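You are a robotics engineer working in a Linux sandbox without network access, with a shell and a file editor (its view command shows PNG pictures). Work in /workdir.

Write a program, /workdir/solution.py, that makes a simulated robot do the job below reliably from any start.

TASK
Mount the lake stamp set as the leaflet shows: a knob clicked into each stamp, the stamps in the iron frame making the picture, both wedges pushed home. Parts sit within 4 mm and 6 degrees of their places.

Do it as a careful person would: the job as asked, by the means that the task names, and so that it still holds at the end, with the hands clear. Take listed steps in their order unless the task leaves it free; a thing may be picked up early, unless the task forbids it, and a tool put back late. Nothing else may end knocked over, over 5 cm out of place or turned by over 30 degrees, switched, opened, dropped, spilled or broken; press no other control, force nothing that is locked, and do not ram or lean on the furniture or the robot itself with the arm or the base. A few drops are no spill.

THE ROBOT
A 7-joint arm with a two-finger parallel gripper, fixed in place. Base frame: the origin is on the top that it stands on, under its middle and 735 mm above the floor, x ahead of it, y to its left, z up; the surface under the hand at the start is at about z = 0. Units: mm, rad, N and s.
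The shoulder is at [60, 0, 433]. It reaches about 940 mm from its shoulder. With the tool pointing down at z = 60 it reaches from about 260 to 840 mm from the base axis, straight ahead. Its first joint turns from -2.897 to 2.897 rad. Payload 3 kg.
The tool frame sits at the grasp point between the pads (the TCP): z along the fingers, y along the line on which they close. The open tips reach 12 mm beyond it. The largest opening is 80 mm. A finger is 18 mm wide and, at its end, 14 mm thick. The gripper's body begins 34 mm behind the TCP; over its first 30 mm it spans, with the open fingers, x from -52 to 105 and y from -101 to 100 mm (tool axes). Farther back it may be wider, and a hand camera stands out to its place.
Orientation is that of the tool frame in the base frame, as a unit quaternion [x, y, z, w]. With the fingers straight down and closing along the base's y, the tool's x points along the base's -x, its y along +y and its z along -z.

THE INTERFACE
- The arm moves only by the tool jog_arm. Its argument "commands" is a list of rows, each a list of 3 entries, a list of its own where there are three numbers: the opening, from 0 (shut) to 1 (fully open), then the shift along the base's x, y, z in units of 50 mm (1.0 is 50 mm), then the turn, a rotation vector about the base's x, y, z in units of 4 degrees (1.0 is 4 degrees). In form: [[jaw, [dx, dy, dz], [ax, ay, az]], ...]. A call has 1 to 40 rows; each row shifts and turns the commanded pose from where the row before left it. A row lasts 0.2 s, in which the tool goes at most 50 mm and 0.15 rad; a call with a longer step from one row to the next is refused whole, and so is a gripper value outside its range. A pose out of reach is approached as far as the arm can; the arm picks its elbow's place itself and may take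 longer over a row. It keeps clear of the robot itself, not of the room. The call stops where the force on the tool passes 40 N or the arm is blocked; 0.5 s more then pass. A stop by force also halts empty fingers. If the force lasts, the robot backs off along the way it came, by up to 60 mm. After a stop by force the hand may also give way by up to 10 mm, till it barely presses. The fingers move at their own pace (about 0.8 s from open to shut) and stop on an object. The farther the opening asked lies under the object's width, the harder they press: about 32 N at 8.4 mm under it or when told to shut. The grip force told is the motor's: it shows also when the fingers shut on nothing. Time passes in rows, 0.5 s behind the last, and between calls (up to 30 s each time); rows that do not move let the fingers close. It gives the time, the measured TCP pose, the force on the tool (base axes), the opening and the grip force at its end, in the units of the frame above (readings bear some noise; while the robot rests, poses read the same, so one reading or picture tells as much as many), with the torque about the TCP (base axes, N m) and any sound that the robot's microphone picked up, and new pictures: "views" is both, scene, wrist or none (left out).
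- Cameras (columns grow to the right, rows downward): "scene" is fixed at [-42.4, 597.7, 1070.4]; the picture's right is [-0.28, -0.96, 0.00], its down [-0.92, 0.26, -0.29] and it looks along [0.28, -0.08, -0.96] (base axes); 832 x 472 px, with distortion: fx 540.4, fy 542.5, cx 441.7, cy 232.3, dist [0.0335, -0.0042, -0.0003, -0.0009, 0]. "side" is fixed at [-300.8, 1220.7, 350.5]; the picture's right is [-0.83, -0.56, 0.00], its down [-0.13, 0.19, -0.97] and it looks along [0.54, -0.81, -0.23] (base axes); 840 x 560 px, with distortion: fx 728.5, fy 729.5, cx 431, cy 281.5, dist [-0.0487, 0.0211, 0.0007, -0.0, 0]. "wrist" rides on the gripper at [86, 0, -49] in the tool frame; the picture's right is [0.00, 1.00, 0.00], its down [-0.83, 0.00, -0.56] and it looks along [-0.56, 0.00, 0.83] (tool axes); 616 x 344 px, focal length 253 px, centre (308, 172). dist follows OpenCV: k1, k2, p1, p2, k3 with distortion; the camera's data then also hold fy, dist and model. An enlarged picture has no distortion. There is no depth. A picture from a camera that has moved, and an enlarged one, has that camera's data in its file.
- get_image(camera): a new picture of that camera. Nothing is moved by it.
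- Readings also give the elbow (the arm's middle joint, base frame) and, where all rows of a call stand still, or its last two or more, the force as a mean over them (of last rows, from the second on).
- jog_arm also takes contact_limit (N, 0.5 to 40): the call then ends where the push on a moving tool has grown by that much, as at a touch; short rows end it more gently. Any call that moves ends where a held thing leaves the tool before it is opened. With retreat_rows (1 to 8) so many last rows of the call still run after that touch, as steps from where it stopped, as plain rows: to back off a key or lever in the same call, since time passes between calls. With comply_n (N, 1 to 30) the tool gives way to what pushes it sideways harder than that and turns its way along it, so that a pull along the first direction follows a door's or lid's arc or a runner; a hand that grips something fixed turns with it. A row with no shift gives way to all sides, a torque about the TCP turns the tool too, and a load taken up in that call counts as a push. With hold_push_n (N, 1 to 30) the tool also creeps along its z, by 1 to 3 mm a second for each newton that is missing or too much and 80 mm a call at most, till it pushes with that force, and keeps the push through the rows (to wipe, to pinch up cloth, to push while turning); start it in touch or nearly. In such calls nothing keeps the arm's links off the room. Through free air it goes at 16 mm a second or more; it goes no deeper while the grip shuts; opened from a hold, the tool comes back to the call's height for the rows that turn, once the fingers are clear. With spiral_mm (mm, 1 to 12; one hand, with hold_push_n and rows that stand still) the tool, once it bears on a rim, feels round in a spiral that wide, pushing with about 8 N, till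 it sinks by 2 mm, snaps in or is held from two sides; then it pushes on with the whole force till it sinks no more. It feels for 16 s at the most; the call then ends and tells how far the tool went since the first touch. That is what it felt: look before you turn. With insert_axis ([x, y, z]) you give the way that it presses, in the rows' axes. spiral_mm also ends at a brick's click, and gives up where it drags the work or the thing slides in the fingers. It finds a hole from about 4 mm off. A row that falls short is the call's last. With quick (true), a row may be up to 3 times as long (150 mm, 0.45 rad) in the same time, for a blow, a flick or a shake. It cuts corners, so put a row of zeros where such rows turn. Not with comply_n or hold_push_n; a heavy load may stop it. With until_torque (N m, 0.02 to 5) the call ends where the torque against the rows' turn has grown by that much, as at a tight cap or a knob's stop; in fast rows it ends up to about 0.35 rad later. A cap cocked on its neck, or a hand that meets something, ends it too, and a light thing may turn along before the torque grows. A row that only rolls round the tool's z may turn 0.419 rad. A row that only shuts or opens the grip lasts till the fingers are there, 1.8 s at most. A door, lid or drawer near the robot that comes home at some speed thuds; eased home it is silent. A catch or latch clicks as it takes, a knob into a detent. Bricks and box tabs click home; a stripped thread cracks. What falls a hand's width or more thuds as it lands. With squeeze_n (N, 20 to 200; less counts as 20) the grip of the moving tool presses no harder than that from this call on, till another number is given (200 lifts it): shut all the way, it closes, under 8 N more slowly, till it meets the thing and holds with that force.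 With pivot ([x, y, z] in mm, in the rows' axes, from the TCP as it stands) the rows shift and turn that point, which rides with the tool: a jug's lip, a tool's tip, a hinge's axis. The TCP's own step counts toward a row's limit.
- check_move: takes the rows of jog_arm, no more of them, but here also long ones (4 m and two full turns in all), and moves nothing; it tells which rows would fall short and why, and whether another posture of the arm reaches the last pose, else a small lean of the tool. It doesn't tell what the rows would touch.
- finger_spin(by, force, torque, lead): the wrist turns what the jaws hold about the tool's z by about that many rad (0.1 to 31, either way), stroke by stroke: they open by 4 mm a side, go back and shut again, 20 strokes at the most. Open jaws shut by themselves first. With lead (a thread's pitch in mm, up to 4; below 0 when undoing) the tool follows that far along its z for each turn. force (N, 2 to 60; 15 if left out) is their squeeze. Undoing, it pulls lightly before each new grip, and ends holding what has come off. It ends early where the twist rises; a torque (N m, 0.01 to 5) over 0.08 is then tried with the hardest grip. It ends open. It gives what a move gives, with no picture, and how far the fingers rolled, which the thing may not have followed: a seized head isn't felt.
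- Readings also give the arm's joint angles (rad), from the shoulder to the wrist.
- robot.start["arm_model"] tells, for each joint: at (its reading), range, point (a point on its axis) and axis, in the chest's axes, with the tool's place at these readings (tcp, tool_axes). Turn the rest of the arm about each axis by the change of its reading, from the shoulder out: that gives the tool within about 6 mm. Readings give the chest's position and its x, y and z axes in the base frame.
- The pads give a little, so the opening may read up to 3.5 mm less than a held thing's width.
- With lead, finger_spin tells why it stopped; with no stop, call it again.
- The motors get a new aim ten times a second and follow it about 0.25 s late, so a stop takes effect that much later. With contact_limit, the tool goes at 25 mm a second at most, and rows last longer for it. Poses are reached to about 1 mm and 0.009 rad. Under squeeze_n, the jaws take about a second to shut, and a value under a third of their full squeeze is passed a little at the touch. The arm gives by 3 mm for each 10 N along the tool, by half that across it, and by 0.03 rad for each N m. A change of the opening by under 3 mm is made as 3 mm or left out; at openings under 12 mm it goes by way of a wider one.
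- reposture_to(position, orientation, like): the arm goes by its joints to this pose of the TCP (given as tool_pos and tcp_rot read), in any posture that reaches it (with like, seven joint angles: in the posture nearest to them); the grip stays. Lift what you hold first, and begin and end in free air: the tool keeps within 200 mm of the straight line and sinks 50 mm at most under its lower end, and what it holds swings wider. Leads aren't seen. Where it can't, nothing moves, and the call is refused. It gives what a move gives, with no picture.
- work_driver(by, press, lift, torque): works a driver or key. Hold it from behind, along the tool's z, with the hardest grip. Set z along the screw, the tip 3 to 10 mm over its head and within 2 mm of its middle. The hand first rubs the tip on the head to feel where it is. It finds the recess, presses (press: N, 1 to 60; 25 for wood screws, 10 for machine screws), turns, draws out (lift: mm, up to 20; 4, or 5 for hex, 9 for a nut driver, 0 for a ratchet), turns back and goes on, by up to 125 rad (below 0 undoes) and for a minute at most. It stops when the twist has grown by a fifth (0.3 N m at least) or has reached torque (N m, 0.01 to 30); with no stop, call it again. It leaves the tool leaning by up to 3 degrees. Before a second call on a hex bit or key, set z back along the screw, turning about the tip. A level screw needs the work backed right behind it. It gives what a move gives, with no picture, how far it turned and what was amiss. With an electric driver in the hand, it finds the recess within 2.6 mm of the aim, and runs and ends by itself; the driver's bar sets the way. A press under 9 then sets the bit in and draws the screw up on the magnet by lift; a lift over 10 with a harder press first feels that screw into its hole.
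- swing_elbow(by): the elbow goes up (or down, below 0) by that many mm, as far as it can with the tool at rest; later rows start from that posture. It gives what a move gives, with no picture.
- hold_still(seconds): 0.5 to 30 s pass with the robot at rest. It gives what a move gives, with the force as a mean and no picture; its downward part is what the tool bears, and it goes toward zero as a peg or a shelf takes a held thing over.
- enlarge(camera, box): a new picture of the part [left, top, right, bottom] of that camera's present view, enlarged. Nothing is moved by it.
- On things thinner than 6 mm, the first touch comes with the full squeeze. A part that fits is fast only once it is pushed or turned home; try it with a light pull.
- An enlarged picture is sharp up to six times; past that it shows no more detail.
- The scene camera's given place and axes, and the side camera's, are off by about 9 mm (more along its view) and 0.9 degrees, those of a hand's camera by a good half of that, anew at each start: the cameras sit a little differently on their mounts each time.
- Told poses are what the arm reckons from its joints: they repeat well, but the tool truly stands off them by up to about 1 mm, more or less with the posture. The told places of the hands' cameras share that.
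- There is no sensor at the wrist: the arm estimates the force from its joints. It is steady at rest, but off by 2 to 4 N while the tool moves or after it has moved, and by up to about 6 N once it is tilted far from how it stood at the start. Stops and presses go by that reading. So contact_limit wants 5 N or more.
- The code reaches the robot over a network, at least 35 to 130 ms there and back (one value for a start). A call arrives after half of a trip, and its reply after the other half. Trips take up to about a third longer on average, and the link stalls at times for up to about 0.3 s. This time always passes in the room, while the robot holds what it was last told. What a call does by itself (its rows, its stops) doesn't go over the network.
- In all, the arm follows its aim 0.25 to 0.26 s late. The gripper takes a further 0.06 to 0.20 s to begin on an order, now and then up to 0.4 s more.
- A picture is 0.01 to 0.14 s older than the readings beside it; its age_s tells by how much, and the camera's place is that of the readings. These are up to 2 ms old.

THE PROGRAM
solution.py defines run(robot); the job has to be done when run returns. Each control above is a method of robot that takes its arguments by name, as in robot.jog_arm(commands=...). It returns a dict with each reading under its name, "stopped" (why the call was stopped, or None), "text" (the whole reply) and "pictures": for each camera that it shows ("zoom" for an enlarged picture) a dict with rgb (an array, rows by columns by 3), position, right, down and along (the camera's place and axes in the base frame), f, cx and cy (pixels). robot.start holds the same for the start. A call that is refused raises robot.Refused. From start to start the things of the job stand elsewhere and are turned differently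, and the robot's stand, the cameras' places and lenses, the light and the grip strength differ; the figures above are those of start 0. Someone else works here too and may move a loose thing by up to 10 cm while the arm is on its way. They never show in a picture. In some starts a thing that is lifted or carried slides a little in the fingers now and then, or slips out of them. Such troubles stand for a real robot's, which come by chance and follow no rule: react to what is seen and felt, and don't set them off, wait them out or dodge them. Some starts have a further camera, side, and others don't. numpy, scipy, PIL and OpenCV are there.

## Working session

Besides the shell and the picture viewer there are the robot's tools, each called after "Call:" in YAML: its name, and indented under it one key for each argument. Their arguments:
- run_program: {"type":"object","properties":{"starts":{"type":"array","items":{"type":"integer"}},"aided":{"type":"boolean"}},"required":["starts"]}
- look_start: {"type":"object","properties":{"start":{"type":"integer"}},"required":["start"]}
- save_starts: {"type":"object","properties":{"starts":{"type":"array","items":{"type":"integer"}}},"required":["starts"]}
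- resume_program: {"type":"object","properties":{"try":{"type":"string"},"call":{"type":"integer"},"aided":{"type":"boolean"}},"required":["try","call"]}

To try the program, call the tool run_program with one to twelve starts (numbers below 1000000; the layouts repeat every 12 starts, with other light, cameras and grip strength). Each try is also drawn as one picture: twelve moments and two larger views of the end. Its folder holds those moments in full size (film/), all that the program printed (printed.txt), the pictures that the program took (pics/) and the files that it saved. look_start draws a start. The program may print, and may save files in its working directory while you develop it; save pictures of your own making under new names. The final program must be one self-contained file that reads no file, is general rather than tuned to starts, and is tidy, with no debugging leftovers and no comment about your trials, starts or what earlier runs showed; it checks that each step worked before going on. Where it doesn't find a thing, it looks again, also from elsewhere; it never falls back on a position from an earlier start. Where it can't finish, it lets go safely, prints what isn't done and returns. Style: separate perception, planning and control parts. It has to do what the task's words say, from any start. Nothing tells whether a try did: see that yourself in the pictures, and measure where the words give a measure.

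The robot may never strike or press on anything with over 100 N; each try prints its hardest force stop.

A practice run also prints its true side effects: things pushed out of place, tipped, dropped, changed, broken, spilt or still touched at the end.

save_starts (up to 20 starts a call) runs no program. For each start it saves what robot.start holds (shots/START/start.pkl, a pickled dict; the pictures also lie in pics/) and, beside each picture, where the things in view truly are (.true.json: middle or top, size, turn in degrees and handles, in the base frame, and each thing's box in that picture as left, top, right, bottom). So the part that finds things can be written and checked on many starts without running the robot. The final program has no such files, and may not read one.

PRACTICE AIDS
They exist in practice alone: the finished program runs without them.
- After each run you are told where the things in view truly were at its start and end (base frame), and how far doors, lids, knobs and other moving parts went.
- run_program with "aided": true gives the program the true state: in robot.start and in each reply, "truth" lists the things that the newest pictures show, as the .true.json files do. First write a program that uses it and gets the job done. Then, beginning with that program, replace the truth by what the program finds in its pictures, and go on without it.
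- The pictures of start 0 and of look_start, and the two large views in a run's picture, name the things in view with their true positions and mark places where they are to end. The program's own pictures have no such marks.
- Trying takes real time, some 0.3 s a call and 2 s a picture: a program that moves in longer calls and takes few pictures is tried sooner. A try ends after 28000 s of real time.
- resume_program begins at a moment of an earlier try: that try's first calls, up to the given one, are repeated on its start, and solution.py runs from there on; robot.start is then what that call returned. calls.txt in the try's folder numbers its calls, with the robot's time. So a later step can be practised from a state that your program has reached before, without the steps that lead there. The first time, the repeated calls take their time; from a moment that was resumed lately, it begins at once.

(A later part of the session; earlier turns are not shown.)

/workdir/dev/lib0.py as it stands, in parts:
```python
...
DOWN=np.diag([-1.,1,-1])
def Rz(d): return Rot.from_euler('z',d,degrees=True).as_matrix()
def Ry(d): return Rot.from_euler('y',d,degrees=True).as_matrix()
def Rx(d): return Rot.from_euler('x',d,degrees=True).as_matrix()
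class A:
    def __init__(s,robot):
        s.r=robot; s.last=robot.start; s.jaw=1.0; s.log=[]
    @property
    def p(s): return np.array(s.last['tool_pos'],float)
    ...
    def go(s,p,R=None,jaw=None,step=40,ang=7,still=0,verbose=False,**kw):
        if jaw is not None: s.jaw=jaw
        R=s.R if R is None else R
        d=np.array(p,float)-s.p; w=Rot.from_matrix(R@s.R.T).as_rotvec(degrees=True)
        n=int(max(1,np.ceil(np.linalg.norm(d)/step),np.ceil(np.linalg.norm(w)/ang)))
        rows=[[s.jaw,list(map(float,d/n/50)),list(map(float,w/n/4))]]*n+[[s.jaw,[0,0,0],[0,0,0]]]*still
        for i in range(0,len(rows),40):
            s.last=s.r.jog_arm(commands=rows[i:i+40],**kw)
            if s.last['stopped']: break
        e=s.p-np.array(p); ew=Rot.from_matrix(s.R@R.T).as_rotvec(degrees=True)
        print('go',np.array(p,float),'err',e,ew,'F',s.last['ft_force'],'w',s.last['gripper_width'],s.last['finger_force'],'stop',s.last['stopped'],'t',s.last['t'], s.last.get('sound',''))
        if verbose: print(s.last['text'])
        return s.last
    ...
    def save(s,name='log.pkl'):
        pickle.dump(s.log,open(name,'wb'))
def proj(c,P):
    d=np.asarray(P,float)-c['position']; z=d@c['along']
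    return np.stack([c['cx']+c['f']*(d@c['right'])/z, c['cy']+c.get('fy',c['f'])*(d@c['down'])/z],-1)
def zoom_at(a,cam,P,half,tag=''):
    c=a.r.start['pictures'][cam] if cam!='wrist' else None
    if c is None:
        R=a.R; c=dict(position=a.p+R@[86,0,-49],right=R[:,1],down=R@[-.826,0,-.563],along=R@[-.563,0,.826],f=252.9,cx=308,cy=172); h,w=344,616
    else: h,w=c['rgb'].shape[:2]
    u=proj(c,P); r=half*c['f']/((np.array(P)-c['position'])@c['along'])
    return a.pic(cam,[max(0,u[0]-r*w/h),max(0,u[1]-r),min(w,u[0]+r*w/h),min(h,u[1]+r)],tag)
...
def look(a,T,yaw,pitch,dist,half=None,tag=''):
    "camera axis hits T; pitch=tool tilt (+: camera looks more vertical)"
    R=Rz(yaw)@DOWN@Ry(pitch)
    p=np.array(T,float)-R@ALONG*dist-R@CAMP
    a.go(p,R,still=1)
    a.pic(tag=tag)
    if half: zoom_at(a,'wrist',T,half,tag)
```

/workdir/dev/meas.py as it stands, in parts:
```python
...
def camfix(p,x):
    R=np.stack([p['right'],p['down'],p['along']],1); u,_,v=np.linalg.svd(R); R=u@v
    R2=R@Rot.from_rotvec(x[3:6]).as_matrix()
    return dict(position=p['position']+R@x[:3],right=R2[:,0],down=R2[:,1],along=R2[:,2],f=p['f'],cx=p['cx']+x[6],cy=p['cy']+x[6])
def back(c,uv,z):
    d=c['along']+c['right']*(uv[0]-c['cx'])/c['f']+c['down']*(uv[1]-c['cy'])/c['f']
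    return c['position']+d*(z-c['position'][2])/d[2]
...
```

```bash
cd /workdir; cat > dev/meas2.py <<'E'
from meas import *
x=np.load('dev/x0.npy')
def tri(obs):
    A=np.zeros((3,3));b=np.zeros(3);rays=[]
    for i,uv in obs:
        c=camfix(L2[i],x); d=back(c,uv,0)-c['position']; d/=np.linalg.norm(d); M=np.eye(3)-np.outer(d,d); A+=M; b+=M@c['position']; rays.append((M,c['position']))
    P=np.linalg.solve(A,b); return P,[round(float(np.linalg.norm(M@(P-o))),2) for M,o in rays]
L2=pickle.load(open('runs/005_start0/log.pkl','rb'))
def ortho(p,c0,z,hw,hh,s):
    c=camfix(p,x); j,i=np.meshgrid(np.arange(int(2*hw*s)),np.arange(int(2*hh*s)))
    P=np.stack([c0[0]+hh-(i+.5)/s,c0[1]+hw-(j+.5)/s,0*i+z],-1); u=proj(c,P).astype('f4')
    return cv2.remap(p['rgb'],u[...,0],u[...,1],cv2.INTER_CUBIC)
if __name__=='__main__':
    def hole(i,uv):
        g=L2[i]['rgb'].astype(float).mean(2); u,v=uv; w=g[v-18:v+19,u-18:u+19]; m=w<(w[18,18]+np.median(w))/2+10
        n,l=cv2.connectedComponents(m.astype('u1')); yy,xx=np.nonzero(l==l[18,18]); return (i,(u-18+xx.mean(),v-18+yy.mean()))
    for o in ([(33,(346,92)),(35,(406,166)),(37,(344,90))],[(33,(475,93)),(35,(438,263)),(37,(465,91))],[(33,(217,90)),(35,(369,53)),(37,(222,90))],[(33,(88,89)),(37,(100,90))],
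              [(27,(42,184)),(29,(247,28))],[(27,(163,184)),(29,(293,146))],[(27,(284,184)),(29,(333,247))],[(27,(404,184)),(29,(368,335))]):
        print('hole',*tri([hole(*a) for a in o]))
    print('rack4 corner',*tri([(33,(507,120)),(35,(421,294)),(37,(498,119))]))
    print('rack4 corner',*tri([(33,(514,65)),(35,(471,280)),(37,(498,63))]))
    print('rack4 corner',*tri([(33,(57,118)),(37,(67,118))]))
    print('stand s',*tri([(35,(154,67)),(37,(165,283))]), *tri([(35,(207,50)),(37,(165,229))]),*tri([(35,(319,308)),(37,(472,230))]))
    print('stand l',*tri([(19,(66,132)),(21,(70,145))]),*tri([(19,(577,133)),(21,(567,147))]),*tri([(19,(564,183)),(21,(567,206))]))
    print('blade l',*tri([(19,(83,164)),(21,(81,163))]),*tri([(19,(85,182)),(21,(81,186))]),*tri([(19,(561,183)),(21,(558,187))]))
    print('handle l',*tri([(19,(279,262)),(21,(276,190))]),*tri([(19,(371,262)),(21,(371,191))]))
    for uv in ((110,80),(505,80),(504,271),(110,270)): print('mat',back(camfix(L2[12],x),uv,6))
    print('platform',back(camfix(L2[12],x),(149,56),100),back(camfix(L2[12],x),(162,68),60))
    ims=[ortho(L2[1],(305,431.4),26,100,77,5),ortho(L2[3],(305,431.4),26,100,77,5)]
    im=np.hstack(ims)[...,::-1].copy(); cv2.imwrite('dev/a.png',im)
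    g=ims[0].astype(float).mean(2)
    print('row',np.round(g[300:450].mean(0)[20:130:2])); print(np.round(g[300:450].mean(0)[::-1][20:130:2]))
    print('col',np.round(g[:,600:800].mean(1)[20:130:2])); print(np.round(g[:,700:800].mean(1)[::-1][20:130:2]))
E
PYTHONPATH=dev python3 dev/meas2.py
```

```text
Traceback (most recent call last):
  File "/workdir/dev/meas2.py", line 1, in <module>
    from meas import *
  File "/workdir/dev/meas.py", line 2, in <module>
    from lib0 import *
  File "/workdir/dev/lib0.py", line 1, in <module>
    import numpy as np, cv2, pickle, time
ModuleNotFoundError: No module named 'cv2'
```

```bash
cd /workdir; echo $PYTHONPATH; python3 dev/meas2.py
```

```text
hole [364.76 225.84  18.1 ] [0.08, 0.11, 0.11]
hole [364.69 275.8   18.03] [0.05, 0.08, 0.08]
hole [364.83 175.91  17.76] [0.08, 0.09, 0.11]
hole [364.95 126.1   18.04] [0.09, 0.09]
hole [409.74 580.04  83.52] [11.16, 11.16]
hole [410.15 616.04  82.52] [10.87, 10.87]
hole [410.8  652.79  80.52] [10.5, 10.5]
hole [411.58 690.77  77.94] [10.12, 10.12]
rack4 corner [376.25 290.16  16.51] [0.15, 0.26, 0.26]
rack4 corner [353.34 289.21  18.44] [0.08, 0.14, 0.18]
rack4 corner [376.93 112.68  18.78] [0.42, 0.42]
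stand s [444.38 152.88  16.49] [0.28, 0.28] [421.85 153.36  19.33] [0.19, 0.19] [421.74 278.76  20.08] [0.02, 0.02]
stand l [172.27 340.63  18.98] [0.29, 0.29] [171.53 521.07  20.46] [0.15, 0.15] [192.98 521.17  20.8 ] [0.16, 0.16]
blade l [178.83 348.2   29.47] [0.37, 0.37] [186.79 347.66  28.99] [0.04, 0.04] [185.77 514.65  30.71] [0.79, 0.79]
handle l [186.3  417.46  71.01] [0.24, 0.24] [186.37 444.94  70.9 ] [0.51, 0.51]
mat [144.27  94.31   6.  ]
mat [139.15 769.12   6.  ]
mat [469.06 770.71   6.  ]
mat [467.25  93.63   6.  ]
platform [144.79 217.63 100.  ] [144.69 212.29  60.  ]
row [132. 133. 134. 133. 123. 112. 106. 107. 108. 108. 108. 109. 109. 109. 109. 109. 109. 109. 109. 109. 109. 109. 111. 108.  92.  65.  55.  55.  44.  27.  21.
  23.  23.  22.  21.  20.  19.  18.  15.  22.  44.  66.  71.  73.  75.  77.  80.  82.  84.  85.  87.  87.  88.  89.  90.]
[88. 89. 90. 88. 76. 67. 66. 68. 68. 67. 67. 67. 68. 69. 70. 69. 69. 69. 69. 69. 69. 69. 69. 68. 62. 59. 59. 56. 40. 29. 26. 28. 28. 27. 26. 26. 23. 26. 38.
 55. 59. 59. 60. 61. 60. 63. 64. 65. 65. 66. 68. 67. 68. 69. 70.]
col [103.  86.  74.  74.  75.  69.  57.  53.  53.  54.  54.  54.  54.  54.  55.  55.  54.  54.  55.  55.  54.  54.  54.  55.  54.  48.  42.  40.  39.  32.  23.
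  18.  17.  18.  17.  17.  15.  17.  27.  38.  41.  41.  41.  42.  41.  41.  42.  42.  42.  43.  43.  43.  42.  42.  43.]
[ 99. 101. 103.  99.  88.  84.  84.  84.  85.  85.  85.  85.  85.  84.  84.  84.  84.  84.  84.  84.  84.  86.  83.  68.  53.  47.  43.  31.  21.  17.  17.
  16.  16.  22.  37.  52.  57.  58.  60.  63.  65.  68.  71.  73.  75.  77.  78.  79.  80.  81.  81.  81.  80.  81.  82.]
```

```bash
cd /workdir; cat > dev/meas3.py <<'E'
from meas2 import *
c=camfix(L2[23],x)
H=back(c,(268,330),16.5); T=back(c,(448,58),10); print(H,T,np.linalg.norm(H-T))
ax=(T-H)/np.linalg.norm(T-H); v=(H+T)/2-c['position']; side=np.cross(ax,v); side/=np.linalg.norm(side)
print('view angle',np.degrees(np.arccos(ax@v/np.linalg.norm(v))))
s=20; j,i=np.meshgrid(np.arange(50*s),np.arange(24*s))
P=T+ax*(4-j[...,None]/s)+side*(i[...,None]/s-12); u=proj(c,P).astype('f4')
im=cv2.remap(L2[23]['rgb'],u[...,0],u[...,1],cv2.INTER_CUBIC)
r=im.astype(float); m=(r[...,0]-r[...,1])/(r[...,0]+r[...,1]+10)>0.2
print([(k-4,round(np.ptp(np.nonzero(m[:,k*s])[0])/s,1)) for k in range(50) if m[:,k*s].any()])
for uv in ((42,184),(163,184),(284,184),(404,184),(525,184),(7,158),(14,209),(561,158),(556,209)): print(back(camfix(L2[27],x),uv,18))
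cv2.imwrite('dev/a.png',im[...,::-1])
L3=pickle.load(open('runs/004_start0/log.pkl','rb'))
import json
for t in ('scene','side'):
    pass
S=pickle.load(open('shots/0/start.pkl','rb'))['pictures']
def ray(c,uv):
    p=np.array([[uv]],float); 
    if 'dist' in c: n=cv2.undistortPoints(p,np.array([[c['f'],0,c['cx']],[0,c['fy'],c['cy']],[0,0,1]]),c['dist'])[0,0]
    else: n=(p[0,0]-[c['cx'],c['cy']])/c['f']
    d=c['along']+c['right']*n[0]+c['down']*n[1]; return c['position'],d/np.linalg.norm(d)
def tr(*o):
    A=np.zeros((3,3));b=np.zeros(3)
    for c,uv in o:
        p,d=ray(c,uv); M=np.eye(3)-np.outer(d,d); A+=M; b+=M@p
    return np.linalg.solve(A,b)
W=camfix(S['wrist'],x)
print('leaf TL',tr((S['scene'],(301,19)),(S['side'],(83,167))))
print('leaf BL',tr((S['scene'],(343,158)),(S['side'],(168,368)),(W,(525,114))),back(W,(525,114),2))
print('leaf BR',tr((S['scene'],(529,112)),(S['side'],(367,305)),(W,(256,113))),back(W,(256,113),2))
print('plat',tr((S['scene'],(604,240)),(S['side'],(549,267))),tr((S['scene'],(600,244)),(S['side'],(549,289))),tr((S['scene'],(674,428)),(S['side'],(795,293))))
print('pole',tr((S['scene'],(697,400)),(S['side'],(773,278))))
print('wall',back(W,(100,207),0))
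E
python3 dev/meas3.py
```

```text
[355.76 622.08  16.5 ] [326.61 593.79  10.  ] 41.13516197730364
view angle 91.25603419465122
[(1, np.float64(5.2)), (2, np.float64(6.8)), (3, np.float64(7.1)), (4, np.float64(7.2)), (5, np.float64(7.2)), (6, np.float64(7.0)), (7, np.float64(7.2)), (8, np.float64(7.2)), (9, np.float64(7.2)), (10, np.float64(7.9)), (11, np.float64(10.0)), (12, np.float64(11.4)), (13, np.float64(11.4)), (14, np.float64(11.2)), (15, np.float64(10.9)), (16, np.float64(10.4)), (17, np.float64(10.1)), (18, np.float64(9.6)), (19, np.float64(9.5)), (20, np.float64(9.6)), (21, np.float64(10.4)), (22, np.float64(11.4)), (23, np.float64(12.6)), (24, np.float64(13.6)), (25, np.float64(14.6)), (26, np.float64(15.6)), (27, np.float64(16.2)), (28, np.float64(16.6)), (29, np.float64(16.4)), (30, np.float64(16.6)), (31, np.float64(16.6)), (32, np.float64(16.6)), (33, np.float64(16.5)), (34, np.float64(16.5)), (35, np.float64(16.4)), (36, np.float64(16.4)), (37, np.float64(16.5)), (38, np.float64(16.1)), (39, np.float64(15.5)), (40, np.float64(13.8)), (41, np.float64(10.0))]
[429.94 546.14  18.  ]
[429.86 596.24  18.  ]
[429.77 646.41  18.  ]
[429.69 696.25  18.  ]
[429.6  746.57  18.  ]
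[418.26 533.91  18.  ]
[441.64 532.38  18.  ]
[417.84 759.58  18.  ]
[441.29 761.41  18.  ]
leaf TL [632.48 665.49 269.28]
leaf BL [488.69 663.66   7.33] [491.19 659.12   2.  ]
leaf BR [487.83 243.27   2.6 ] [491.88 235.54   2.  ]
plat [141.37 239.71 116.39] [142.07 236.46  81.8 ] [-192.74  247.48  126.87]
pole [-160.28  196.55  131.94]
wall [ 693.09 -100.93   -0.  ]
```

View /workdir/dev/a.png

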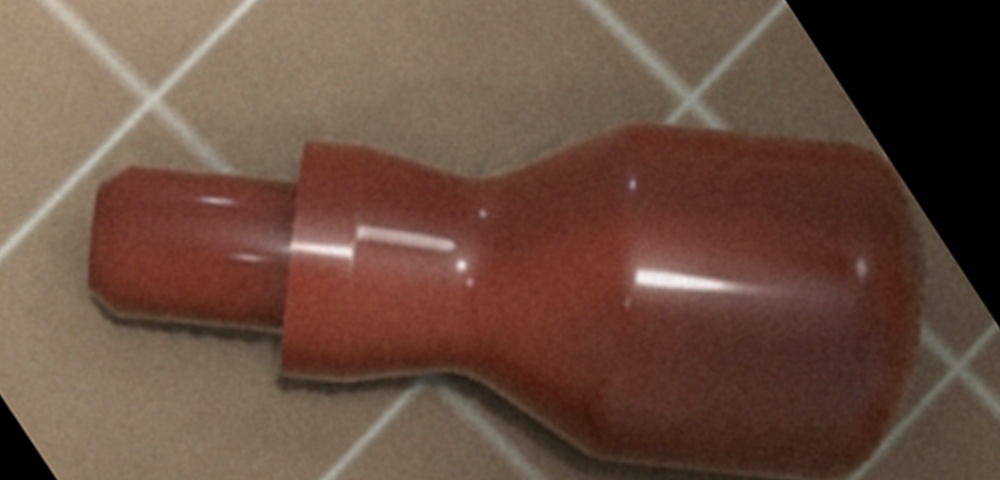

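```bash
cd /workdir; cat > dev/t.py <<'E'
from meas2 import *
print(back(camfix(L2[35],x),(557,202),26))
E
python3 dev/t.py
cat > dev/e3.py <<'E'
def run(robot):
    a=A(robot)
    pit=45; yaw=38.8
    R=Rz(yaw)@DOWN@Ry(pit)
    H=np.array([352.0,614.2,15.4]); ax=np.array([-.779*.988,-.627*.988,-.156])
    tcp=H+[0,0,7.0]-np.array([-.779,-.627,0])*2.0
    G=R.T@(H-tcp); gax=R.T@ax
    a.go([330,500,220],DOWN)
    a.go(tcp+[0,0,120],R,jaw=0.4)
    a.go(tcp+[0,0,20],R); print(a.last['joint angles'])
    a.go(tcp,R,contact_limit=8,step=10)
    zoom_at(a,'side',H,45); zoom_at(a,'wrist',H,25)
    a.go(a.p,a.R,jaw=0.0,still=4,verbose=True)
    zoom_at(a,'side',H,45); zoom_at(a,'wrist',H,25)
    a.go(tcp+[0,0,100],R)
    zoom_at(a,'wrist',a.p+a.R@G,25)
    R2=DOWN@Ry(pit-81)
    hole=np.array([364.7,275.8,18])
    t2=hole+[0,0,33]-R2@G
    a.go([300,430,150],DOWN)
    a.go(t2+[0,0,80],R2); print(a.last['joint angles'])
    a.go(t2+[0,0,4],R2); a.go(t2+[0,0,4],R2)
    zoom_at(a,'side',hole+[0,0,20],45); zoom_at(a,'wrist',hole+[0,0,10],25)
    a.go(t2+[0,0,-9],R2,contact_limit=6,step=3,verbose=True)
    zoom_at(a,'side',hole+[0,0,20],45); zoom_at(a,'wrist',hole+[0,0,10],25)
    a.go(a.p,a.R,jaw=0.4,still=2)
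    a.go(t2+[0,0,60],R2)
    R3=DOWN
    top=hole+[0,0,31]
    a.go(top+[0,0,30],R3)
    zoom_at(a,'side',hole+[0,0,20],45); zoom_at(a,'wrist',hole+[0,0,10],25)
    a.go(top+[0,0,-4],R3,step=10,contact_limit=8)
    a.go(a.p,a.R,jaw=0.0,still=4)
    a.go(top+[0,0,40],R3)
    S=np.array([311.9,259.0,26])
    a.go(S+[0,0,41],R3);a.go(S+[0,0,41],R3)
    zoom_at(a,'side',S+[0,0,20],45); zoom_at(a,'wrist',S+[0,0,10],25)
    for z in (33,30,28,26,24,22,20,18):
        r=a.go(S+[0,0,z],R3,step=2,still=2)
        print([l for l in r['text'].split('\n') if 'sound' in l or 'click' in l], list(r.keys())[-4:])
        if abs(r['ft_force'][2])>28: break
    zoom_at(a,'side',S+[0,0,20],45); zoom_at(a,'wrist',S+[0,0,10],25)
    a.go(S+[0,0,45],R3)
    zoom_at(a,'side',S+[0,0,20],45); zoom_at(a,'wrist',S+[0,0,10],25)
    a.go(S+[0,0,27],R3,step=5)
    a.go(a.p,a.R,jaw=0.4,still=2)
    a.go(S+[0,0,120],R3)
    a.save()
E
cat dev/lib0.py dev/e3.py > solution.py
```

```text
[311.79 258.58  26.  ]
```

Call:
run_program:
  starts: [0]
  aided: true

```text
start 0: the program ran to its end; ended at 45 s after 48 calls; force stops 0; side effects: none; picture: runs/006_start0/film.png
truly, at the start (base frame, mm): treetop stamp middle [364.0, 776.0, 15.0], turned 49.0 degrees; cloud stamp middle [166.0, 756.0, 16.0], turned -42.0 degrees; bird stamp middle [185.0, 150.0, 16.0], turned 180.0 degrees; trunk stamp middle [312.0, 258.0, 16.0], turned -32.0 degrees; hillside stamp middle [112.0, 424.0, 13.0], turned -103.0 degrees; peak stamp middle [264.0, 780.0, 14.0], turned -95.0 degrees; ripple stamp middle [270.0, 160.0, 16.0], turned 180.0 degrees; shore stamp middle [80.0, 325.0, 10.0], turned -97.0 degrees; bay stamp middle [274.0, 712.0, 16.0], turned -104.0 degrees; short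 wedge middle [433.0, 215.0, 39.0], turned -90.0 degrees; long wedge middle [183.0, 430.0, 39.0], turned -90.0 degrees; stamp knob middle [343.0, 605.0, 13.0], turned -81.0 degrees; stamp knob middle [411.0, 492.0, 13.0], turned 18.0 degrees; stamp knob middle [405.0, 645.0, 13.0], turned -1.0 degrees; stamp knob middle [446.0, 434.0, 13.0], turned -146.0 degrees; stamp knob middle [261.0, 646.0, 13.0], turned -157.0 degrees
truly, at the end (base frame, mm): treetop stamp middle [364.0, 776.0, 15.0], turned 49.0 degrees; cloud stamp middle [166.0, 756.0, 16.0], turned -42.0 degrees; bird stamp middle [185.0, 150.0, 16.0], turned 180.0 degrees; trunk stamp middle [312.0, 258.0, 16.0], turned -32.0 degrees; hillside stamp middle [112.0, 424.0, 13.0], turned -103.0 degrees; peak stamp middle [264.0, 780.0, 14.0], turned -95.0 degrees; ripple stamp middle [270.0, 160.0, 16.0], turned 180.0 degrees; shore stamp middle [80.0, 325.0, 10.0], turned -97.0 degrees; bay stamp middle [274.0, 712.0, 16.0], turned -104.0 degrees; short wedge middle [433.0, 215.0, 39.0], turned -90.0 degrees; long wedge middle [183.0, 430.0, 39.0], turned -90.0 degrees; stamp knob middle [343.0, 605.0, 13.0], turned -81.0 degrees; stamp knob middle [411.0, 492.0, 13.0], turned 18.0 degrees; stamp knob middle [405.0, 645.0, 13.0], turned -1.0 degrees; stamp knob middle [446.0, 434.0, 13.0], turned -146.0 degrees; stamp knob middle [261.0, 646.0, 13.0], turned -157.0 degrees
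-1.0, -0.9] w 32.0 0.1 stop None t 19.8 
go [364.7 275.8  79. ] err [0.3 0.2 0.7] [-0.11 -0.34  0.46] F [0.0, -0.7, -1.7] w 32.0 0.1 stop None t 21.7 
go [364.7 275.8  45. ] err [ 0.   0.2 -0.5] [ 0.    0.34 -0.11] F [1.0, 0.0, -1.0] w 32.0 0.0 stop None t 23.8 
go [364.7 276.   44.5] err [ 0.  -0.1 -0.4] [0. 0. 0.] F [0.8, 0.0, -1.1] w 0.0 24.8 stop None t 25.8 
go [364.7 275.8  89. ] err [-0.7 -0.2  0. ] [ 0.    0.23 -0.11] F [0.2, -0.3, -0.9] w 0.0 24.6 stop None t 26.7 
go [311.9 259.   67. ] err [ 0.8 -0.1  0.2] [ 0.   -0.23 -0.23] F [1.1, -0.2, -1.0] w 0.0 25.2 stop None t 27.7 
go [311.9 259.   67. ] err [0.1 0.5 0.3] [-0.11 -0.11  0.46] F [1.3, -0.8, -1.3] w 0.0 24.6 stop None t 28.5 
go [311.9 259.   59. ] err [-0.3  0.2 -0.4] [ 0.11  0.34 -0.11] F [-0.8, 0.1, -0.5] w 0.0 24.3 stop None t 30.6 
[] ['chest position', 'chest axes', 'truth', 'pictures']
go [311.9 259.   56. ] err [-0.3 -0.1  0.4] [-0.11 -0.11 -0.11] F [0.2, -0.3, -1.1] w 0.0 25.2 stop None t 32.0 
[] ['chest position', 'chest axes', 'truth', 'pictures']
go [311.9 259.   54. ] err [-0.1 -0.6 -0.3] [-0.11 -0.11 -0.11] F [0.5, -1.0, -0.3] w 0.0 24.8 stop None t 33.3 
[] ['chest position', 'chest axes', 'truth', 'pictures']
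go [311.9 259.   52. ] err [ 0.1  0.8 -0.5] [0.46 0.11 0.34] F [0.8, -0.1, -1.6] w 0.0 24.9 stop None t 34.5 
[] ['chest position', 'chest axes', 'truth', 'pictures']
go [311.9 259.   50. ] err [-0.2 -0.2  0.5] [-0.11  0.34 -0.23] F [0.6, 0.1, -0.2] w 0.0 24.5 stop None t 35.7 
[] ['chest position', 'chest axes', 'truth', 'pictures']
go [311.9 259.   48. ] err [0.2 0.2 0.1] [-0.23 -0.23 -0.23] F [-0.2, 0.2, -0.5] w 0.0 25.3 stop None t 37.0 
[] ['chest position', 'chest axes', 'truth', 'pictures']
go [311.9 259.   46. ] err [-0.1 -0.2 -0.2] [ 0.34 -0.46  0.23] F [0.8, -0.1, -0.7] w 0.0 25.0 stop None t 38.4 
[] ['chest position', 'chest axes', 'truth', 'pictures']
go [311.9 259.   44. ] err [-0.2 -0.5 -0.3] [-0.11  0.34  0.34] F [0.6, 0.1, -1.0] w 0.0 25.0 stop None t 39.6 
[] ['chest position', 'chest axes', 'truth', 'pictures']
go [311.9 259.   71. ] err [ 0.1 -0.3  0.4] [ 0.    0.11 -0.34] F [-0.4, 0.9, -1.3] w 0.0 24.9 stop None t 40.5 
go [311.9 259.   53. ] err [ 0.6  0.4 -0.3] [ 0.    0.11 -0.23] F [0.1, 0.2, -0.9] w 0.0 25.4 stop None t 42.0 
go [312.5 259.4  52.7] err [0.1 0.1 0.2] [-0.   -0.34  0.34] F [-0.2, -0.4, -0.9] w 32.0 0.0 stop None t 43.6 
go [311.9 259.  146. ] err [-0.1 -0.5  0. ] [0.23 0.   0.23] F [0.0, -0.7, -0.8] w 32.0 0.1 stop None t 44.8
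```

```bash
cd /workdir; cut -c1-200 runs/006_start0/printed.txt | head -40; cat > dev/show.py <<'E'
import sys,pickle,cv2,numpy as np
L=pickle.load(open(sys.argv[1]+'/log.pkl','rb'))
ids=eval(sys.argv[2]); n=int(sys.argv[3]); w=int(sys.argv[4]) if len(sys.argv)>4 else 420
ims=[]
for i in ids:
    im=cv2.resize(L[i]['rgb'][...,::-1],(w,int(w*.6)),interpolation=cv2.INTER_AREA); cv2.putText(im,f"{i} {L[i].get('tag','')}",(3,14),0,.5,(0,255,255),1); ims.append(im)
while len(ims)%n: ims.append(ims[0]*0)
cv2.imwrite('dev/a.png',np.vstack([np.hstack(ims[k:k+n]) for k in range(0,len(ims),n)]))
E
python3 dev/show.py runs/006_start0 "range(5)" 3
```

```text
go [330. 500. 220.] err [-0.9  0.5 -0.2] [-0.11 -0.11  0.  ] F [0.7, -0.6, -0.1] w 80.0 0.0 stop None t 1.8 
go [353.56 615.45 142.4 ] err [ -2.76 -15.05   9.1 ] [ 1.95 -5.02 -4.59] F [1.0, -0.1, -0.3] w 32.2 0.0 stop None t 4.3 
go [353.56 615.45  42.4 ] err [ -3.26 -15.95 106.1 ] [ 1.68 -5.   -4.62] F [0.5, 0.1, -1.2] w 32.2 0.0 stop None t 5.0 
[0.948, 1.435, 0.305, 0.463, -0.012, 1.897, 0.506]
go [353.56 615.45  22.4 ] err [ -3.46 -15.75 123.8 ] [ 1.78 -4.97 -4.66] F [0.4, 0.8, -0.4] w 32.2 0.1 stop None t 5.8 
go [350.1 599.7 146.2] err [-0.3 -0.5  0.1] [ 0.03 -0.06  0.39] F [0.5, 1.6, 0.0] w 0.0 22.5 stop None t 8.0 
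t: 8.0
tool_pos: [349.8, 599.2, 146.3]
tcp_rot: [-0.274, 0.899, -0.113, -0.322]
ft_force: [0.5, 1.6, 0.0]
mean force: [0.43, 1.27, 0.05]
wrist_torque: [-0.12, 0.01, -0.1]
gripper_width: 0.0
finger_force: 22.5
joint angles: [0.962, 1.475, 0.298, 0.391, -0.01, 1.925, 0.499]
elbow: [223.9, 278.0, 385.0]
joints allow a turn about the tool's z of: [1.571, -4.189]
chest position: [0.0, 0.1, 433.1]
chest axes: [[1.0, 0.0, 0.0], [0.0, 1.0, 0.0], [0.0, 0.0, 1.0]]
go [353.56 615.45 122.4 ] err [ -3.76 -16.25  23.9 ] [ 1.82 -5.02 -4.27] F [0.5, 1.5, 0.1] w 0.0 23.0 stop None t 8.9 
go [300. 430. 150.] err [ 0.2 -0.5  0.6] [0.34 0.11 0.11] F [0.4, 0.3, -1.3] w 0.0 22.6 stop None t 11.8 
go [358.1  275.8  134.07] err [-0.2   0.1  -0.47] [ 0.14 -0.22 -0.07] F [1.5, 0.1, -0.3] w 0.0 22.4 stop None t 13.7 
[2.07, 0.908, -1.026, 2.796, -0.307, -0.433, 1.635]
go [358.1  275.8   58.07] err [-0.3  -0.3  -0.37] [-0.33  0.25 -0.11] F [1.2, -0.5, 0.0] w 0.0 22.5 stop None t 14.7 
go [358.1  275.8   58.07] err [ 0.1   0.6  -0.27] [ 0.04 -0.22 -0.11] F [0.9, -1.3, 0.1] w 0.0 23.2 stop None t 15.4 
go [358.1  275.8   45.07] err [0.   0.2  0.73] [ 0.14  0.25 -0.07] F [0.6, -0.8, -1.6] w 0.0 22.3 stop None t 17.1 
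t: 17.1
tool_pos: [358.1, 276.0, 45.8]
tcp_rot: [0.001, 0.952, 0.001, 0.307]
ft_force: [0.6, -0.8, -1.6]
wrist_torque: [0.07, 0.02, -0.13]
gripper_width: 0.0
finger_force: 22.3
joint angles: [1.911, 1.15, -0.766, 2.642, -0.119, -0.541, 1.649]
elbow: [10.1, 314.1, 508.0]
joints allow a turn about the tool's z of: [0.524, -5.585]
chest position: [0.0, 0.1, 433.1]
chest axes: [[1.0, 0.0, 0.0], [0.0, 1.0, 0.0], [0.0, 0.0, 1.0]]
go [358.1 276.   45.8] err [ 0.2 -0.1 -0.1] [0. 0. 0.] F [0.5, -0.8, -1.6] w 32.0 0.0 stop None t 18.9 
go [358.1  275.8  114.07] err [ 0.2  -0.   -0.27] [ 0.   -0.22  0.  ] F [0.8, -1.0, -0.9] w 32.0 0.1 stop None t 19.8 
```

View /workdir/dev/a.png

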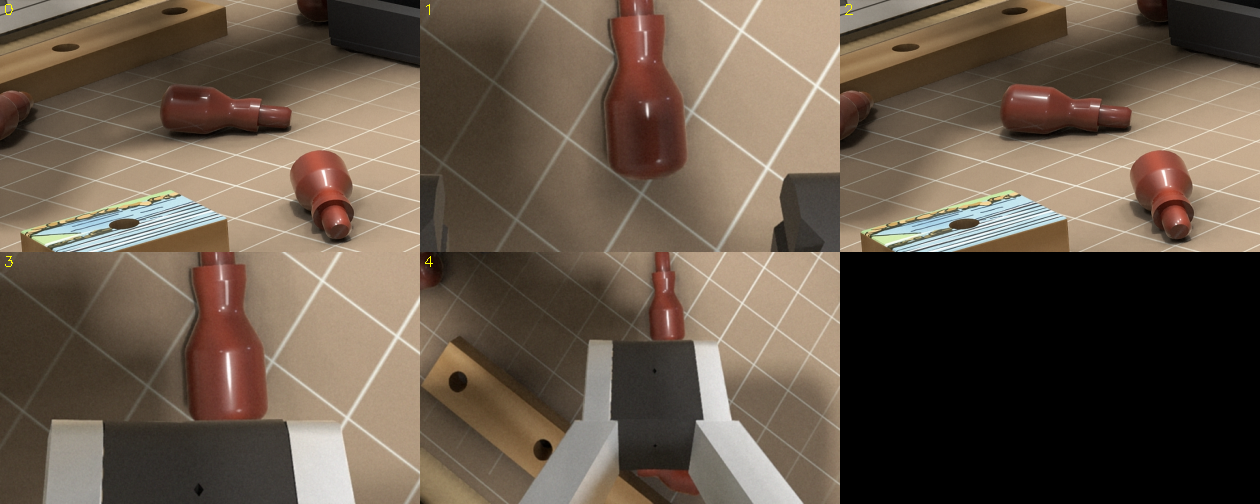

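```bash
cd /workdir; cat > dev/t.py <<'E'
from meas2 import *
c=camfix(L2[1+2],x)
for uv in ((79,271),(122,328)): pass
c=camfix(L2[37],x); print(back(c,(477,180),16.5),back(c,(572,178),10))
c=camfix(L2[3],x); print(back(c,(123,330),16.5),back(c,(72,268),10))
E
python3 dev/t.py
cat > dev/e4.py <<'E'
def run(robot):
    a=A(robot)
    a.go([300,430,120],DOWN)
    def raw(rows,**k):
        a.last=robot.jog_arm(commands=rows,**k); print(a.p,Rot.from_matrix(a.R@DOWN.T).as_rotvec(degrees=True),a.last['ft_force'],a.last['t'])
    Z=[0,0,0]
    print('pure z')
    for i in range(10): raw([[1,[0,0,-.06],Z]])
    print('zero')
    for i in range(3): raw([[1,Z,Z]])
    print('tiny')
    for i in range(8): raw([[1,[.004,0,0],Z]])
    print('multi')
    for i in range(8): raw([[1,[0,0,.02*(-1)**i],Z]]*10)
    print('contact')
    for i in range(8): raw([[1,[0,0,.06*(-1)**i],Z]]*3,contact_limit=6)
    print('still after')
    for i in range(6): raw([[1,[0,0,.1*(-1)**i],Z]]+[[1,Z,Z]]*5)
    r=robot.reposture_to(position=[300,430,200],orientation=[0,1,0,0],like=[0.3,0.3,0.7,2.4,-0.3,0.5,1.0]); print(r['text'])
    r=robot.reposture_to(position=[300,430,200],orientation=[0,1,0,0],like=[1.3,0.3,-0.3,2.4,0.2,0.5,1.0]); print(r['text'][:300])
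    r=robot.reposture_to(position=[500,0,200],orientation=[0,1,0,0],like=[0,0.1,0,2.4,0.,0.5,0]); print(r['text'][:300])
E
cat dev/lib0.py dev/e4.py > solution.py
```

```text
[401.31 281.62  16.5 ] [400.34 323.9   10.  ]
[396.76 509.82  16.5 ] [425.2  479.95  10.  ]
```

Call:
run_program:
  starts: [0]
  aided: true

```text
start 0: the program ran to its end; ended at 65 s after 47 calls; force stops 0; side effects: none; picture: runs/007_start0/film.png
truly, at the start (base frame, mm): treetop stamp middle [364.0, 776.0, 15.0], turned 49.0 degrees; cloud stamp middle [166.0, 756.0, 16.0], turned -42.0 degrees; bird stamp middle [185.0, 150.0, 16.0], turned 180.0 degrees; trunk stamp middle [312.0, 258.0, 16.0], turned -32.0 degrees; hillside stamp middle [112.0, 424.0, 13.0], turned -103.0 degrees; peak stamp middle [264.0, 780.0, 14.0], turned -95.0 degrees; ripple stamp middle [270.0, 160.0, 16.0], turned 180.0 degrees; shore stamp middle [80.0, 325.0, 10.0], turned -97.0 degrees; bay stamp middle [274.0, 712.0, 16.0], turned -104.0 degrees; short wedge middle [433.0, 215.0, 39.0], turned -90.0 degrees; long wedge middle [183.0, 430.0, 39.0], turned -90.0 degrees; stamp knob middle [343.0, 605.0, 13.0], turned -81.0 degrees; stamp knob middle [411.0, 492.0, 13.0], turned 18.0 degrees; stamp knob middle [405.0, 645.0, 13.0], turned -1.0 degrees; stamp knob middle [446.0, 434.0, 13.0], turned -146.0 degrees; stamp knob middle [261.0, 646.0, 13.0], turned -157.0 degrees
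truly, at the end (base frame, mm): treetop stamp middle [364.0, 776.0, 15.0], turned 49.0 degrees; cloud stamp middle [166.0, 756.0, 16.0], turned -42.0 degrees; bird stamp middle [185.0, 150.0, 16.0], turned 180.0 degrees; trunk stamp middle [312.0, 258.0, 16.0], turned -32.0 degrees; hillside stamp middle [112.0, 424.0, 13.0], turned -103.0 degrees; peak stamp middle [264.0, 780.0, 14.0], turned -95.0 degrees; ripple stamp middle [270.0, 160.0, 16.0], turned 180.0 degrees; shore stamp middle [80.0, 325.0, 10.0], turned -97.0 degrees; bay stamp middle [274.0, 712.0, 16.0], turned -104.0 degrees; short wedge middle [433.0, 215.0, 39.0], turned -90.0 degrees; long wedge middle [183.0, 430.0, 39.0], turned -90.0 degrees; stamp knob middle [343.0, 605.0, 13.0], turned -81.0 degrees; stamp knob middle [411.0, 492.0, 13.0], turned 18.0 degrees; stamp knob middle [405.0, 645.0, 13.0], turned -1.0 degrees; stamp knob middle [446.0, 434.0, 13.0], turned -146.0 degrees; stamp knob middle [261.0, 646.0, 13.0], turned -157.0 degrees
, -0.3] 16.0
[300.8 429.9  89.6] [0.   0.   0.11] [0.0, 0.0, -0.3] 16.7
[300.8 429.9  89.6] [0.   0.   0.11] [0.0, -0.1, -0.3] 17.5
[301.7 429.7  89.8] [0.   0.   0.11] [-0.1, -0.6, -0.5] 18.3
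multi
[301.8 430.5 100.1] [0.11 0.   0.11] [1.5, 0.4, -1.2] 20.8
[301.5 430.2  89.4] [0.   0.   0.11] [0.4, -0.1, -0.6] 23.4
[301.3 430.4  99.5] [0.11 0.   0.11] [0.3, -0.4, -1.6] 26.0
[301.3 430.1  89.9] [0.   0.   0.11] [1.1, 0.0, -0.4] 28.5
[301.4 430.2  99.3] [0.11 0.   0.11] [0.0, 0.0, -1.5] 31.1
[301.5 430.2  89.6] [0.   0.   0.11] [0.5, 0.4, -1.4] 33.7
[301.  430.1  99.2] [0.   0.   0.11] [0.9, 0.4, -0.9] 36.2
[301.8 430.1  89.6] [0.11 0.   0.11] [0.3, 1.0, 0.4] 38.8
contact
[301.4 429.8  98.4] [0.11 0.   0.11] [0.4, -0.4, -1.5] 40.0
[301.7 430.6  89.8] [0.   0.   0.11] [-0.5, 0.3, -1.1] 41.1
[301.1 430.4  98.9] [0.11 0.   0.11] [0.5, 0.3, -1.6] 42.3
[301.6 430.4  89.6] [0.   0.   0.11] [-0.4, 0.0, -1.6] 43.5
[301.7 429.9  98.9] [0.11 0.   0.11] [-0.6, -0.8, -1.6] 44.7
[301.4 429.8  89.6] [0.   0.   0.11] [0.4, 0.7, -1.3] 45.8
[301.3 430.3  98.2] [0.   0.   0.11] [1.2, -0.4, -0.9] 47.0
[301.4 430.1  89.4] [0.   0.   0.11] [1.1, -0.1, -0.6] 48.2
still after
[301.3 430.   94.4] [0.   0.   0.11] [-0.1, -0.7, -0.3] 49.9
[301.3 430.3  89.6] [0.   0.   0.11] [0.0, 0.0, -0.4] 51.7
[301.2 430.   94.3] [0.   0.   0.11] [0.5, 0.2, -1.6] 53.5
[301.4 429.9  89.3] [0.   0.   0.11] [0.2, 0.5, -0.2] 55.2
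[301.2 430.   94.7] [0.   0.   0.11] [-0.5, 0.2, -1.3] 57.0
[301.7 430.   89.7] [0.   0.   0.11] [0.8, 0.3, -0.7] 58.8
t: 60.2
tool_pos: [300.2, 429.8, 200.2]
tcp_rot: [0.001, 1.0, -0.002, 0.002]
ft_force: [0.5, -0.3, -0.7]
wrist_torque: [-0.14, -0.03, -0.23]
gripper_width: 80.0
finger_force: 0.1
joint angles: [0.588, 0.297, 0.44, 2.416, -0.286, 0.473, 1.269]
elbow: [176.9, 119.9, 712.9]
chest position: [0.0, 0.1, 433.1]
chest axes: [[1.0, 0.0, 0.0], [0.0, 1.0, 0.0], [0.0, 0.0, 1.0]]
t: 62.2
tool_pos: [300.1, 430.3, 200.5]
tcp_rot: [0.001, 1.0, -0.001, -0.002]
ft_force: [-0.1, -0.9, -2.1]
wrist_torque: [0.08, 0.01, -0.17]
gripper_width: 80.0
finger_force: 0.0
joint angles: [1.311, 0.274, -0.232, 2.419, 0.145, 0.463, 0.958]
elbow: [120.0, 152.1, 716.0]
chest position: [0.0, 0.1, 
t: 64.8
tool_pos: [500.2, -0.6, 200.2]
tcp_rot: [0.001, 1.0, -0.001, -0.001]
ft_force: [0.0, -0.1, -0.7]
wrist_torque: [-0.1, -0.04, -0.19]
gripper_width: 80.0
finger_force: 0.0
joint angles: [0.197, 0.162, -0.185, 2.595, 0.075, 0.389, -0.052]
elbow: [191.9, 11.0, 732.0]
chest position: [0.0, 0.1, 4
```

```bash
cd /workdir; head -32 runs/007_start0/printed.txt
```

```text
go [300. 430. 120.] err [-1.   0.3 -0.5] [-0.11 -0.11  0.11] F [0.3, 0.3, -0.4] w 80.0 0.0 stop None t 2.0 
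pure z
[299.9 429.6 116.1] [0.   0.   0.11] [1.5, -0.3, -1.0] 2.7
[300.  430.  113.2] [0.   0.   0.11] [-0.3, -0.9, -0.7] 3.5
[300.2 430.3 110.9] [0.   0.   0.11] [0.3, -0.2, -0.2] 4.3
[300.2 430.2 107.4] [0.   0.   0.11] [0.5, 0.1, -1.2] 5.2
[300.  430.5 104.8] [0.   0.   0.11] [0.9, 0.6, -0.5] 6.0
[299.9 430.5 101. ] [0.   0.   0.11] [0.7, 0.2, -0.1] 6.7
[299.9 430.5  99.4] [0.   0.   0.11] [1.2, -0.5, -0.1] 7.5
[299.9 430.4  95.7] [0.   0.   0.11] [0.2, -0.7, 0.2] 8.3
[299.7 430.2  92.5] [0.   0.   0.11] [0.6, 1.0, -0.3] 9.0
[299.9 430.5  89.7] [0.11 0.   0.11] [-0.2, -0.2, -0.4] 9.8
zero
[299.7 430.3  89.6] [0.   0.   0.11] [-0.2, -0.1, -0.5] 10.6
[299.7 430.3  89.6] [0.   0.   0.11] [-0.2, -0.2, -0.5] 11.3
[299.7 430.3  89.6] [0.   0.   0.11] [-0.2, -0.2, -0.5] 12.1
tiny
[299.7 430.3  89.6] [0.   0.   0.11] [-0.2, -0.1, -0.4] 12.9
[300.8 429.9  89.6] [0.   0.   0.11] [-0.1, -0.1, -0.3] 13.7
[300.8 429.9  89.6] [0.   0.   0.11] [0.0, 0.0, -0.4] 14.4
[300.8 429.9  89.6] [0.   0.   0.11] [0.0, 0.0, -0.4] 15.2
[300.8 429.9  89.6] [0.   0.   0.11] [-0.1, 0.0, -0.3] 16.0
[300.8 429.9  89.6] [0.   0.   0.11] [0.0, 0.0, -0.3] 16.7
[300.8 429.9  89.6] [0.   0.   0.11] [0.0, -0.1, -0.3] 17.5
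[301.7 429.7  89.8] [0.   0.   0.11] [-0.1, -0.6, -0.5] 18.3
multi
[301.8 430.5 100.1] [0.11 0.   0.11] [1.5, 0.4, -1.2] 20.8
[301.5 430.2  89.4] [0.   0.   0.11] [0.4, -0.1, -0.6] 23.4
[301.3 430.4  99.5] [0.11 0.   0.11] [0.3, -0.4, -1.6] 26.0
[301.3 430.1  89.9] [0.   0.   0.11] [1.1, 0.0, -0.4] 28.5
[301.4 430.2  99.3] [0.11 0.   0.11] [0.0, 0.0, -1.5] 31.1
[301.5 430.2  89.6] [0.   0.   0.11] [0.5, 0.4, -1.4] 33.7
```

```bash
cd /workdir; cat > dev/kfit.py <<'E'
from scipy.optimize import least_squares
X0=np.array([-5.49,-1.73,-0.53,*np.radians([-0.34,0.34,-0.16]),-0.32])
def camfix(p,x=X0):
    R=np.stack([p['right'],p['down'],p['along']],1); u,_,v=np.linalg.svd(R); R=u@v
    R2=R@Rot.from_rotvec(x[3:6]).as_matrix()
    return dict(position=p['position']+R@x[:3],right=R2[:,0],down=R2[:,1],along=R2[:,2],f=p['f'],cx=p['cx']+x[6],cy=p['cy']+x[6])
PARTS=[[(0,2.5),(1.3,3.75),(10,3.75)],[(10,6),(13,6),(19,5)],[(19,5),(27,8.5),(38.5,8.5),(40.3,7),(41,4.5)]]
def sdist(c,C,ax,pts):
    e1=np.cross(ax,[0.1,0.2,1]); e1/=np.linalg.norm(e1); e2=np.cross(ax,e1); t=np.linspace(0,2*np.pi,24,endpoint=False)
    ring=np.cos(t)[:,None]*e1+np.sin(t)[:,None]*e2; best=None
    for part in PARTS:
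        P=np.concatenate([C+ax*(20.5-s)+r*ring for s,r in part]); u=proj(c,P)
        h=u[cv2.convexHull(u.astype('f4'),returnPoints=False)[:,0]]; e=np.roll(h,-1,0)-h; n=np.stack([e[:,1],-e[:,0]],1); n/=np.linalg.norm(n,axis=1)[:,None]+1e-9
        d=(pts@n.T-(h*n).sum(1)).max(1); best=d if best is None else np.minimum(best,d)
    return best*((C-c['position'])@c['along'])/c['f']
def contour(p,c,C):
    l=np.log(cv2.GaussianBlur(p['rgb'].astype('f4'),(0,0),1)+8); red=l[...,0]-l[...,1]-0.7*(l[...,1]-l[...,2])
    cs,_=cv2.findContours((red>0.25).astype('u1'),cv2.RETR_EXTERNAL,cv2.CHAIN_APPROX_NONE); u=proj(c,C)
    k=max([k for k in cs if len(k)>40],key=lambda k:cv2.pointPolygonTest(k,(float(u[0]),float(u[1])),True))
    return k[::2,0].astype(float)
def axis(h,p): return np.array([np.cos(h)*np.cos(p),np.sin(h)*np.cos(p),-np.sin(p)])
def kfit(ps,C):
    V=[(camfix(p),contour(p,camfix(p),C)) for p in ps]
    def res(x): return np.concatenate([sdist(c,x[:3],axis(x[3],x[4]),k) for c,k in V]+[[(x[2]-13.4)*1,(x[4]-.157)*10]])
    s=min([least_squares(res,[*C,h,.157],loss='soft_l1',f_scale=.3,diff_step=None,max_nfev=30) for h in (0,1.6,3.1,4.7)],key=lambda s:s.cost)
    print('kfit',s.x[:3],np.degrees(s.x[3:]),np.median(abs(s.fun)),np.median(s.fun))
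    return s.x[:3],axis(*s.x[3:])
E
python3 - <<'E'
s=open('dev/lib0.py').read()
s=s.replace("s.log=[]","s.log=[]; s.cp=s.p; s.cR=s.R").replace("R=s.R if R is None else R","R=s.cR if R is None else R").replace("d=np.array(p,float)-s.p; w=Rot.from_matrix(R@s.R.T)","d=np.array(p,float)-s.cp; w=Rot.from_matrix(R@s.cR.T)")
s=s.replace("        e=s.p-np.array(p);","        s.cp,s.cR=(s.p,s.R) if s.last['stopped'] else (np.array(p,float),R)\n        e=s.p-np.array(p);")
s=s.replace("s.last.get('sound',''))","{k:v for k,v in s.last.items() if k not in s.r.start and k not in ('mean force',\"joints allow a turn about the tool's z of\")})")
open('dev/lib0.py','w').write(s)
s=open('dev/e3.py').read()
a,b=s.split("    a.go(tcp+[0,0,120]")
a='''def run(robot):
    a=A(robot)
    a.go([300,500,220],DOWN)
    C=np.array([261,646,13.4]); ps=[]
    for yaw in (30,100):
        look(a,C,yaw,5,220,26); ps.append(a.log[-1])
    C,ax=kfit(ps,C)
    pit=45; yaw=np.degrees(np.arctan2(-ax[1],-ax[0]))
    R=Rz(yaw)@DOWN@Ry(pit)
    H=C-12.5*ax
    tcp=H+[0,0,7.0]-ax*[1,1,0]*2.0
    G=R.T@(H-tcp); gax=R.T@ax
'''
b=b.replace("a.go(a.p,a.R,","a.go(a.cp,a.cR,").replace("R2=DOWN@Ry(pit-81)","R2=Rz(90)@DOWN@Ry(pit-81)@Rx(0); R2=Rz(-20)@DOWN@Ry(pit-81)").replace("print([l for l in r['text'].split('\\n') if 'sound' in l or 'click' in l], list(r.keys())[-4:])","").replace(",verbose=True","").replace("311.9,259.0","311.8,258.6")
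open('dev/e3.py','w').write(a+"    a.go(tcp+[0,0,120]"+b)
E
cat dev/lib0.py dev/kfit.py dev/e3.py > solution.py
```

```text
(no output)
```

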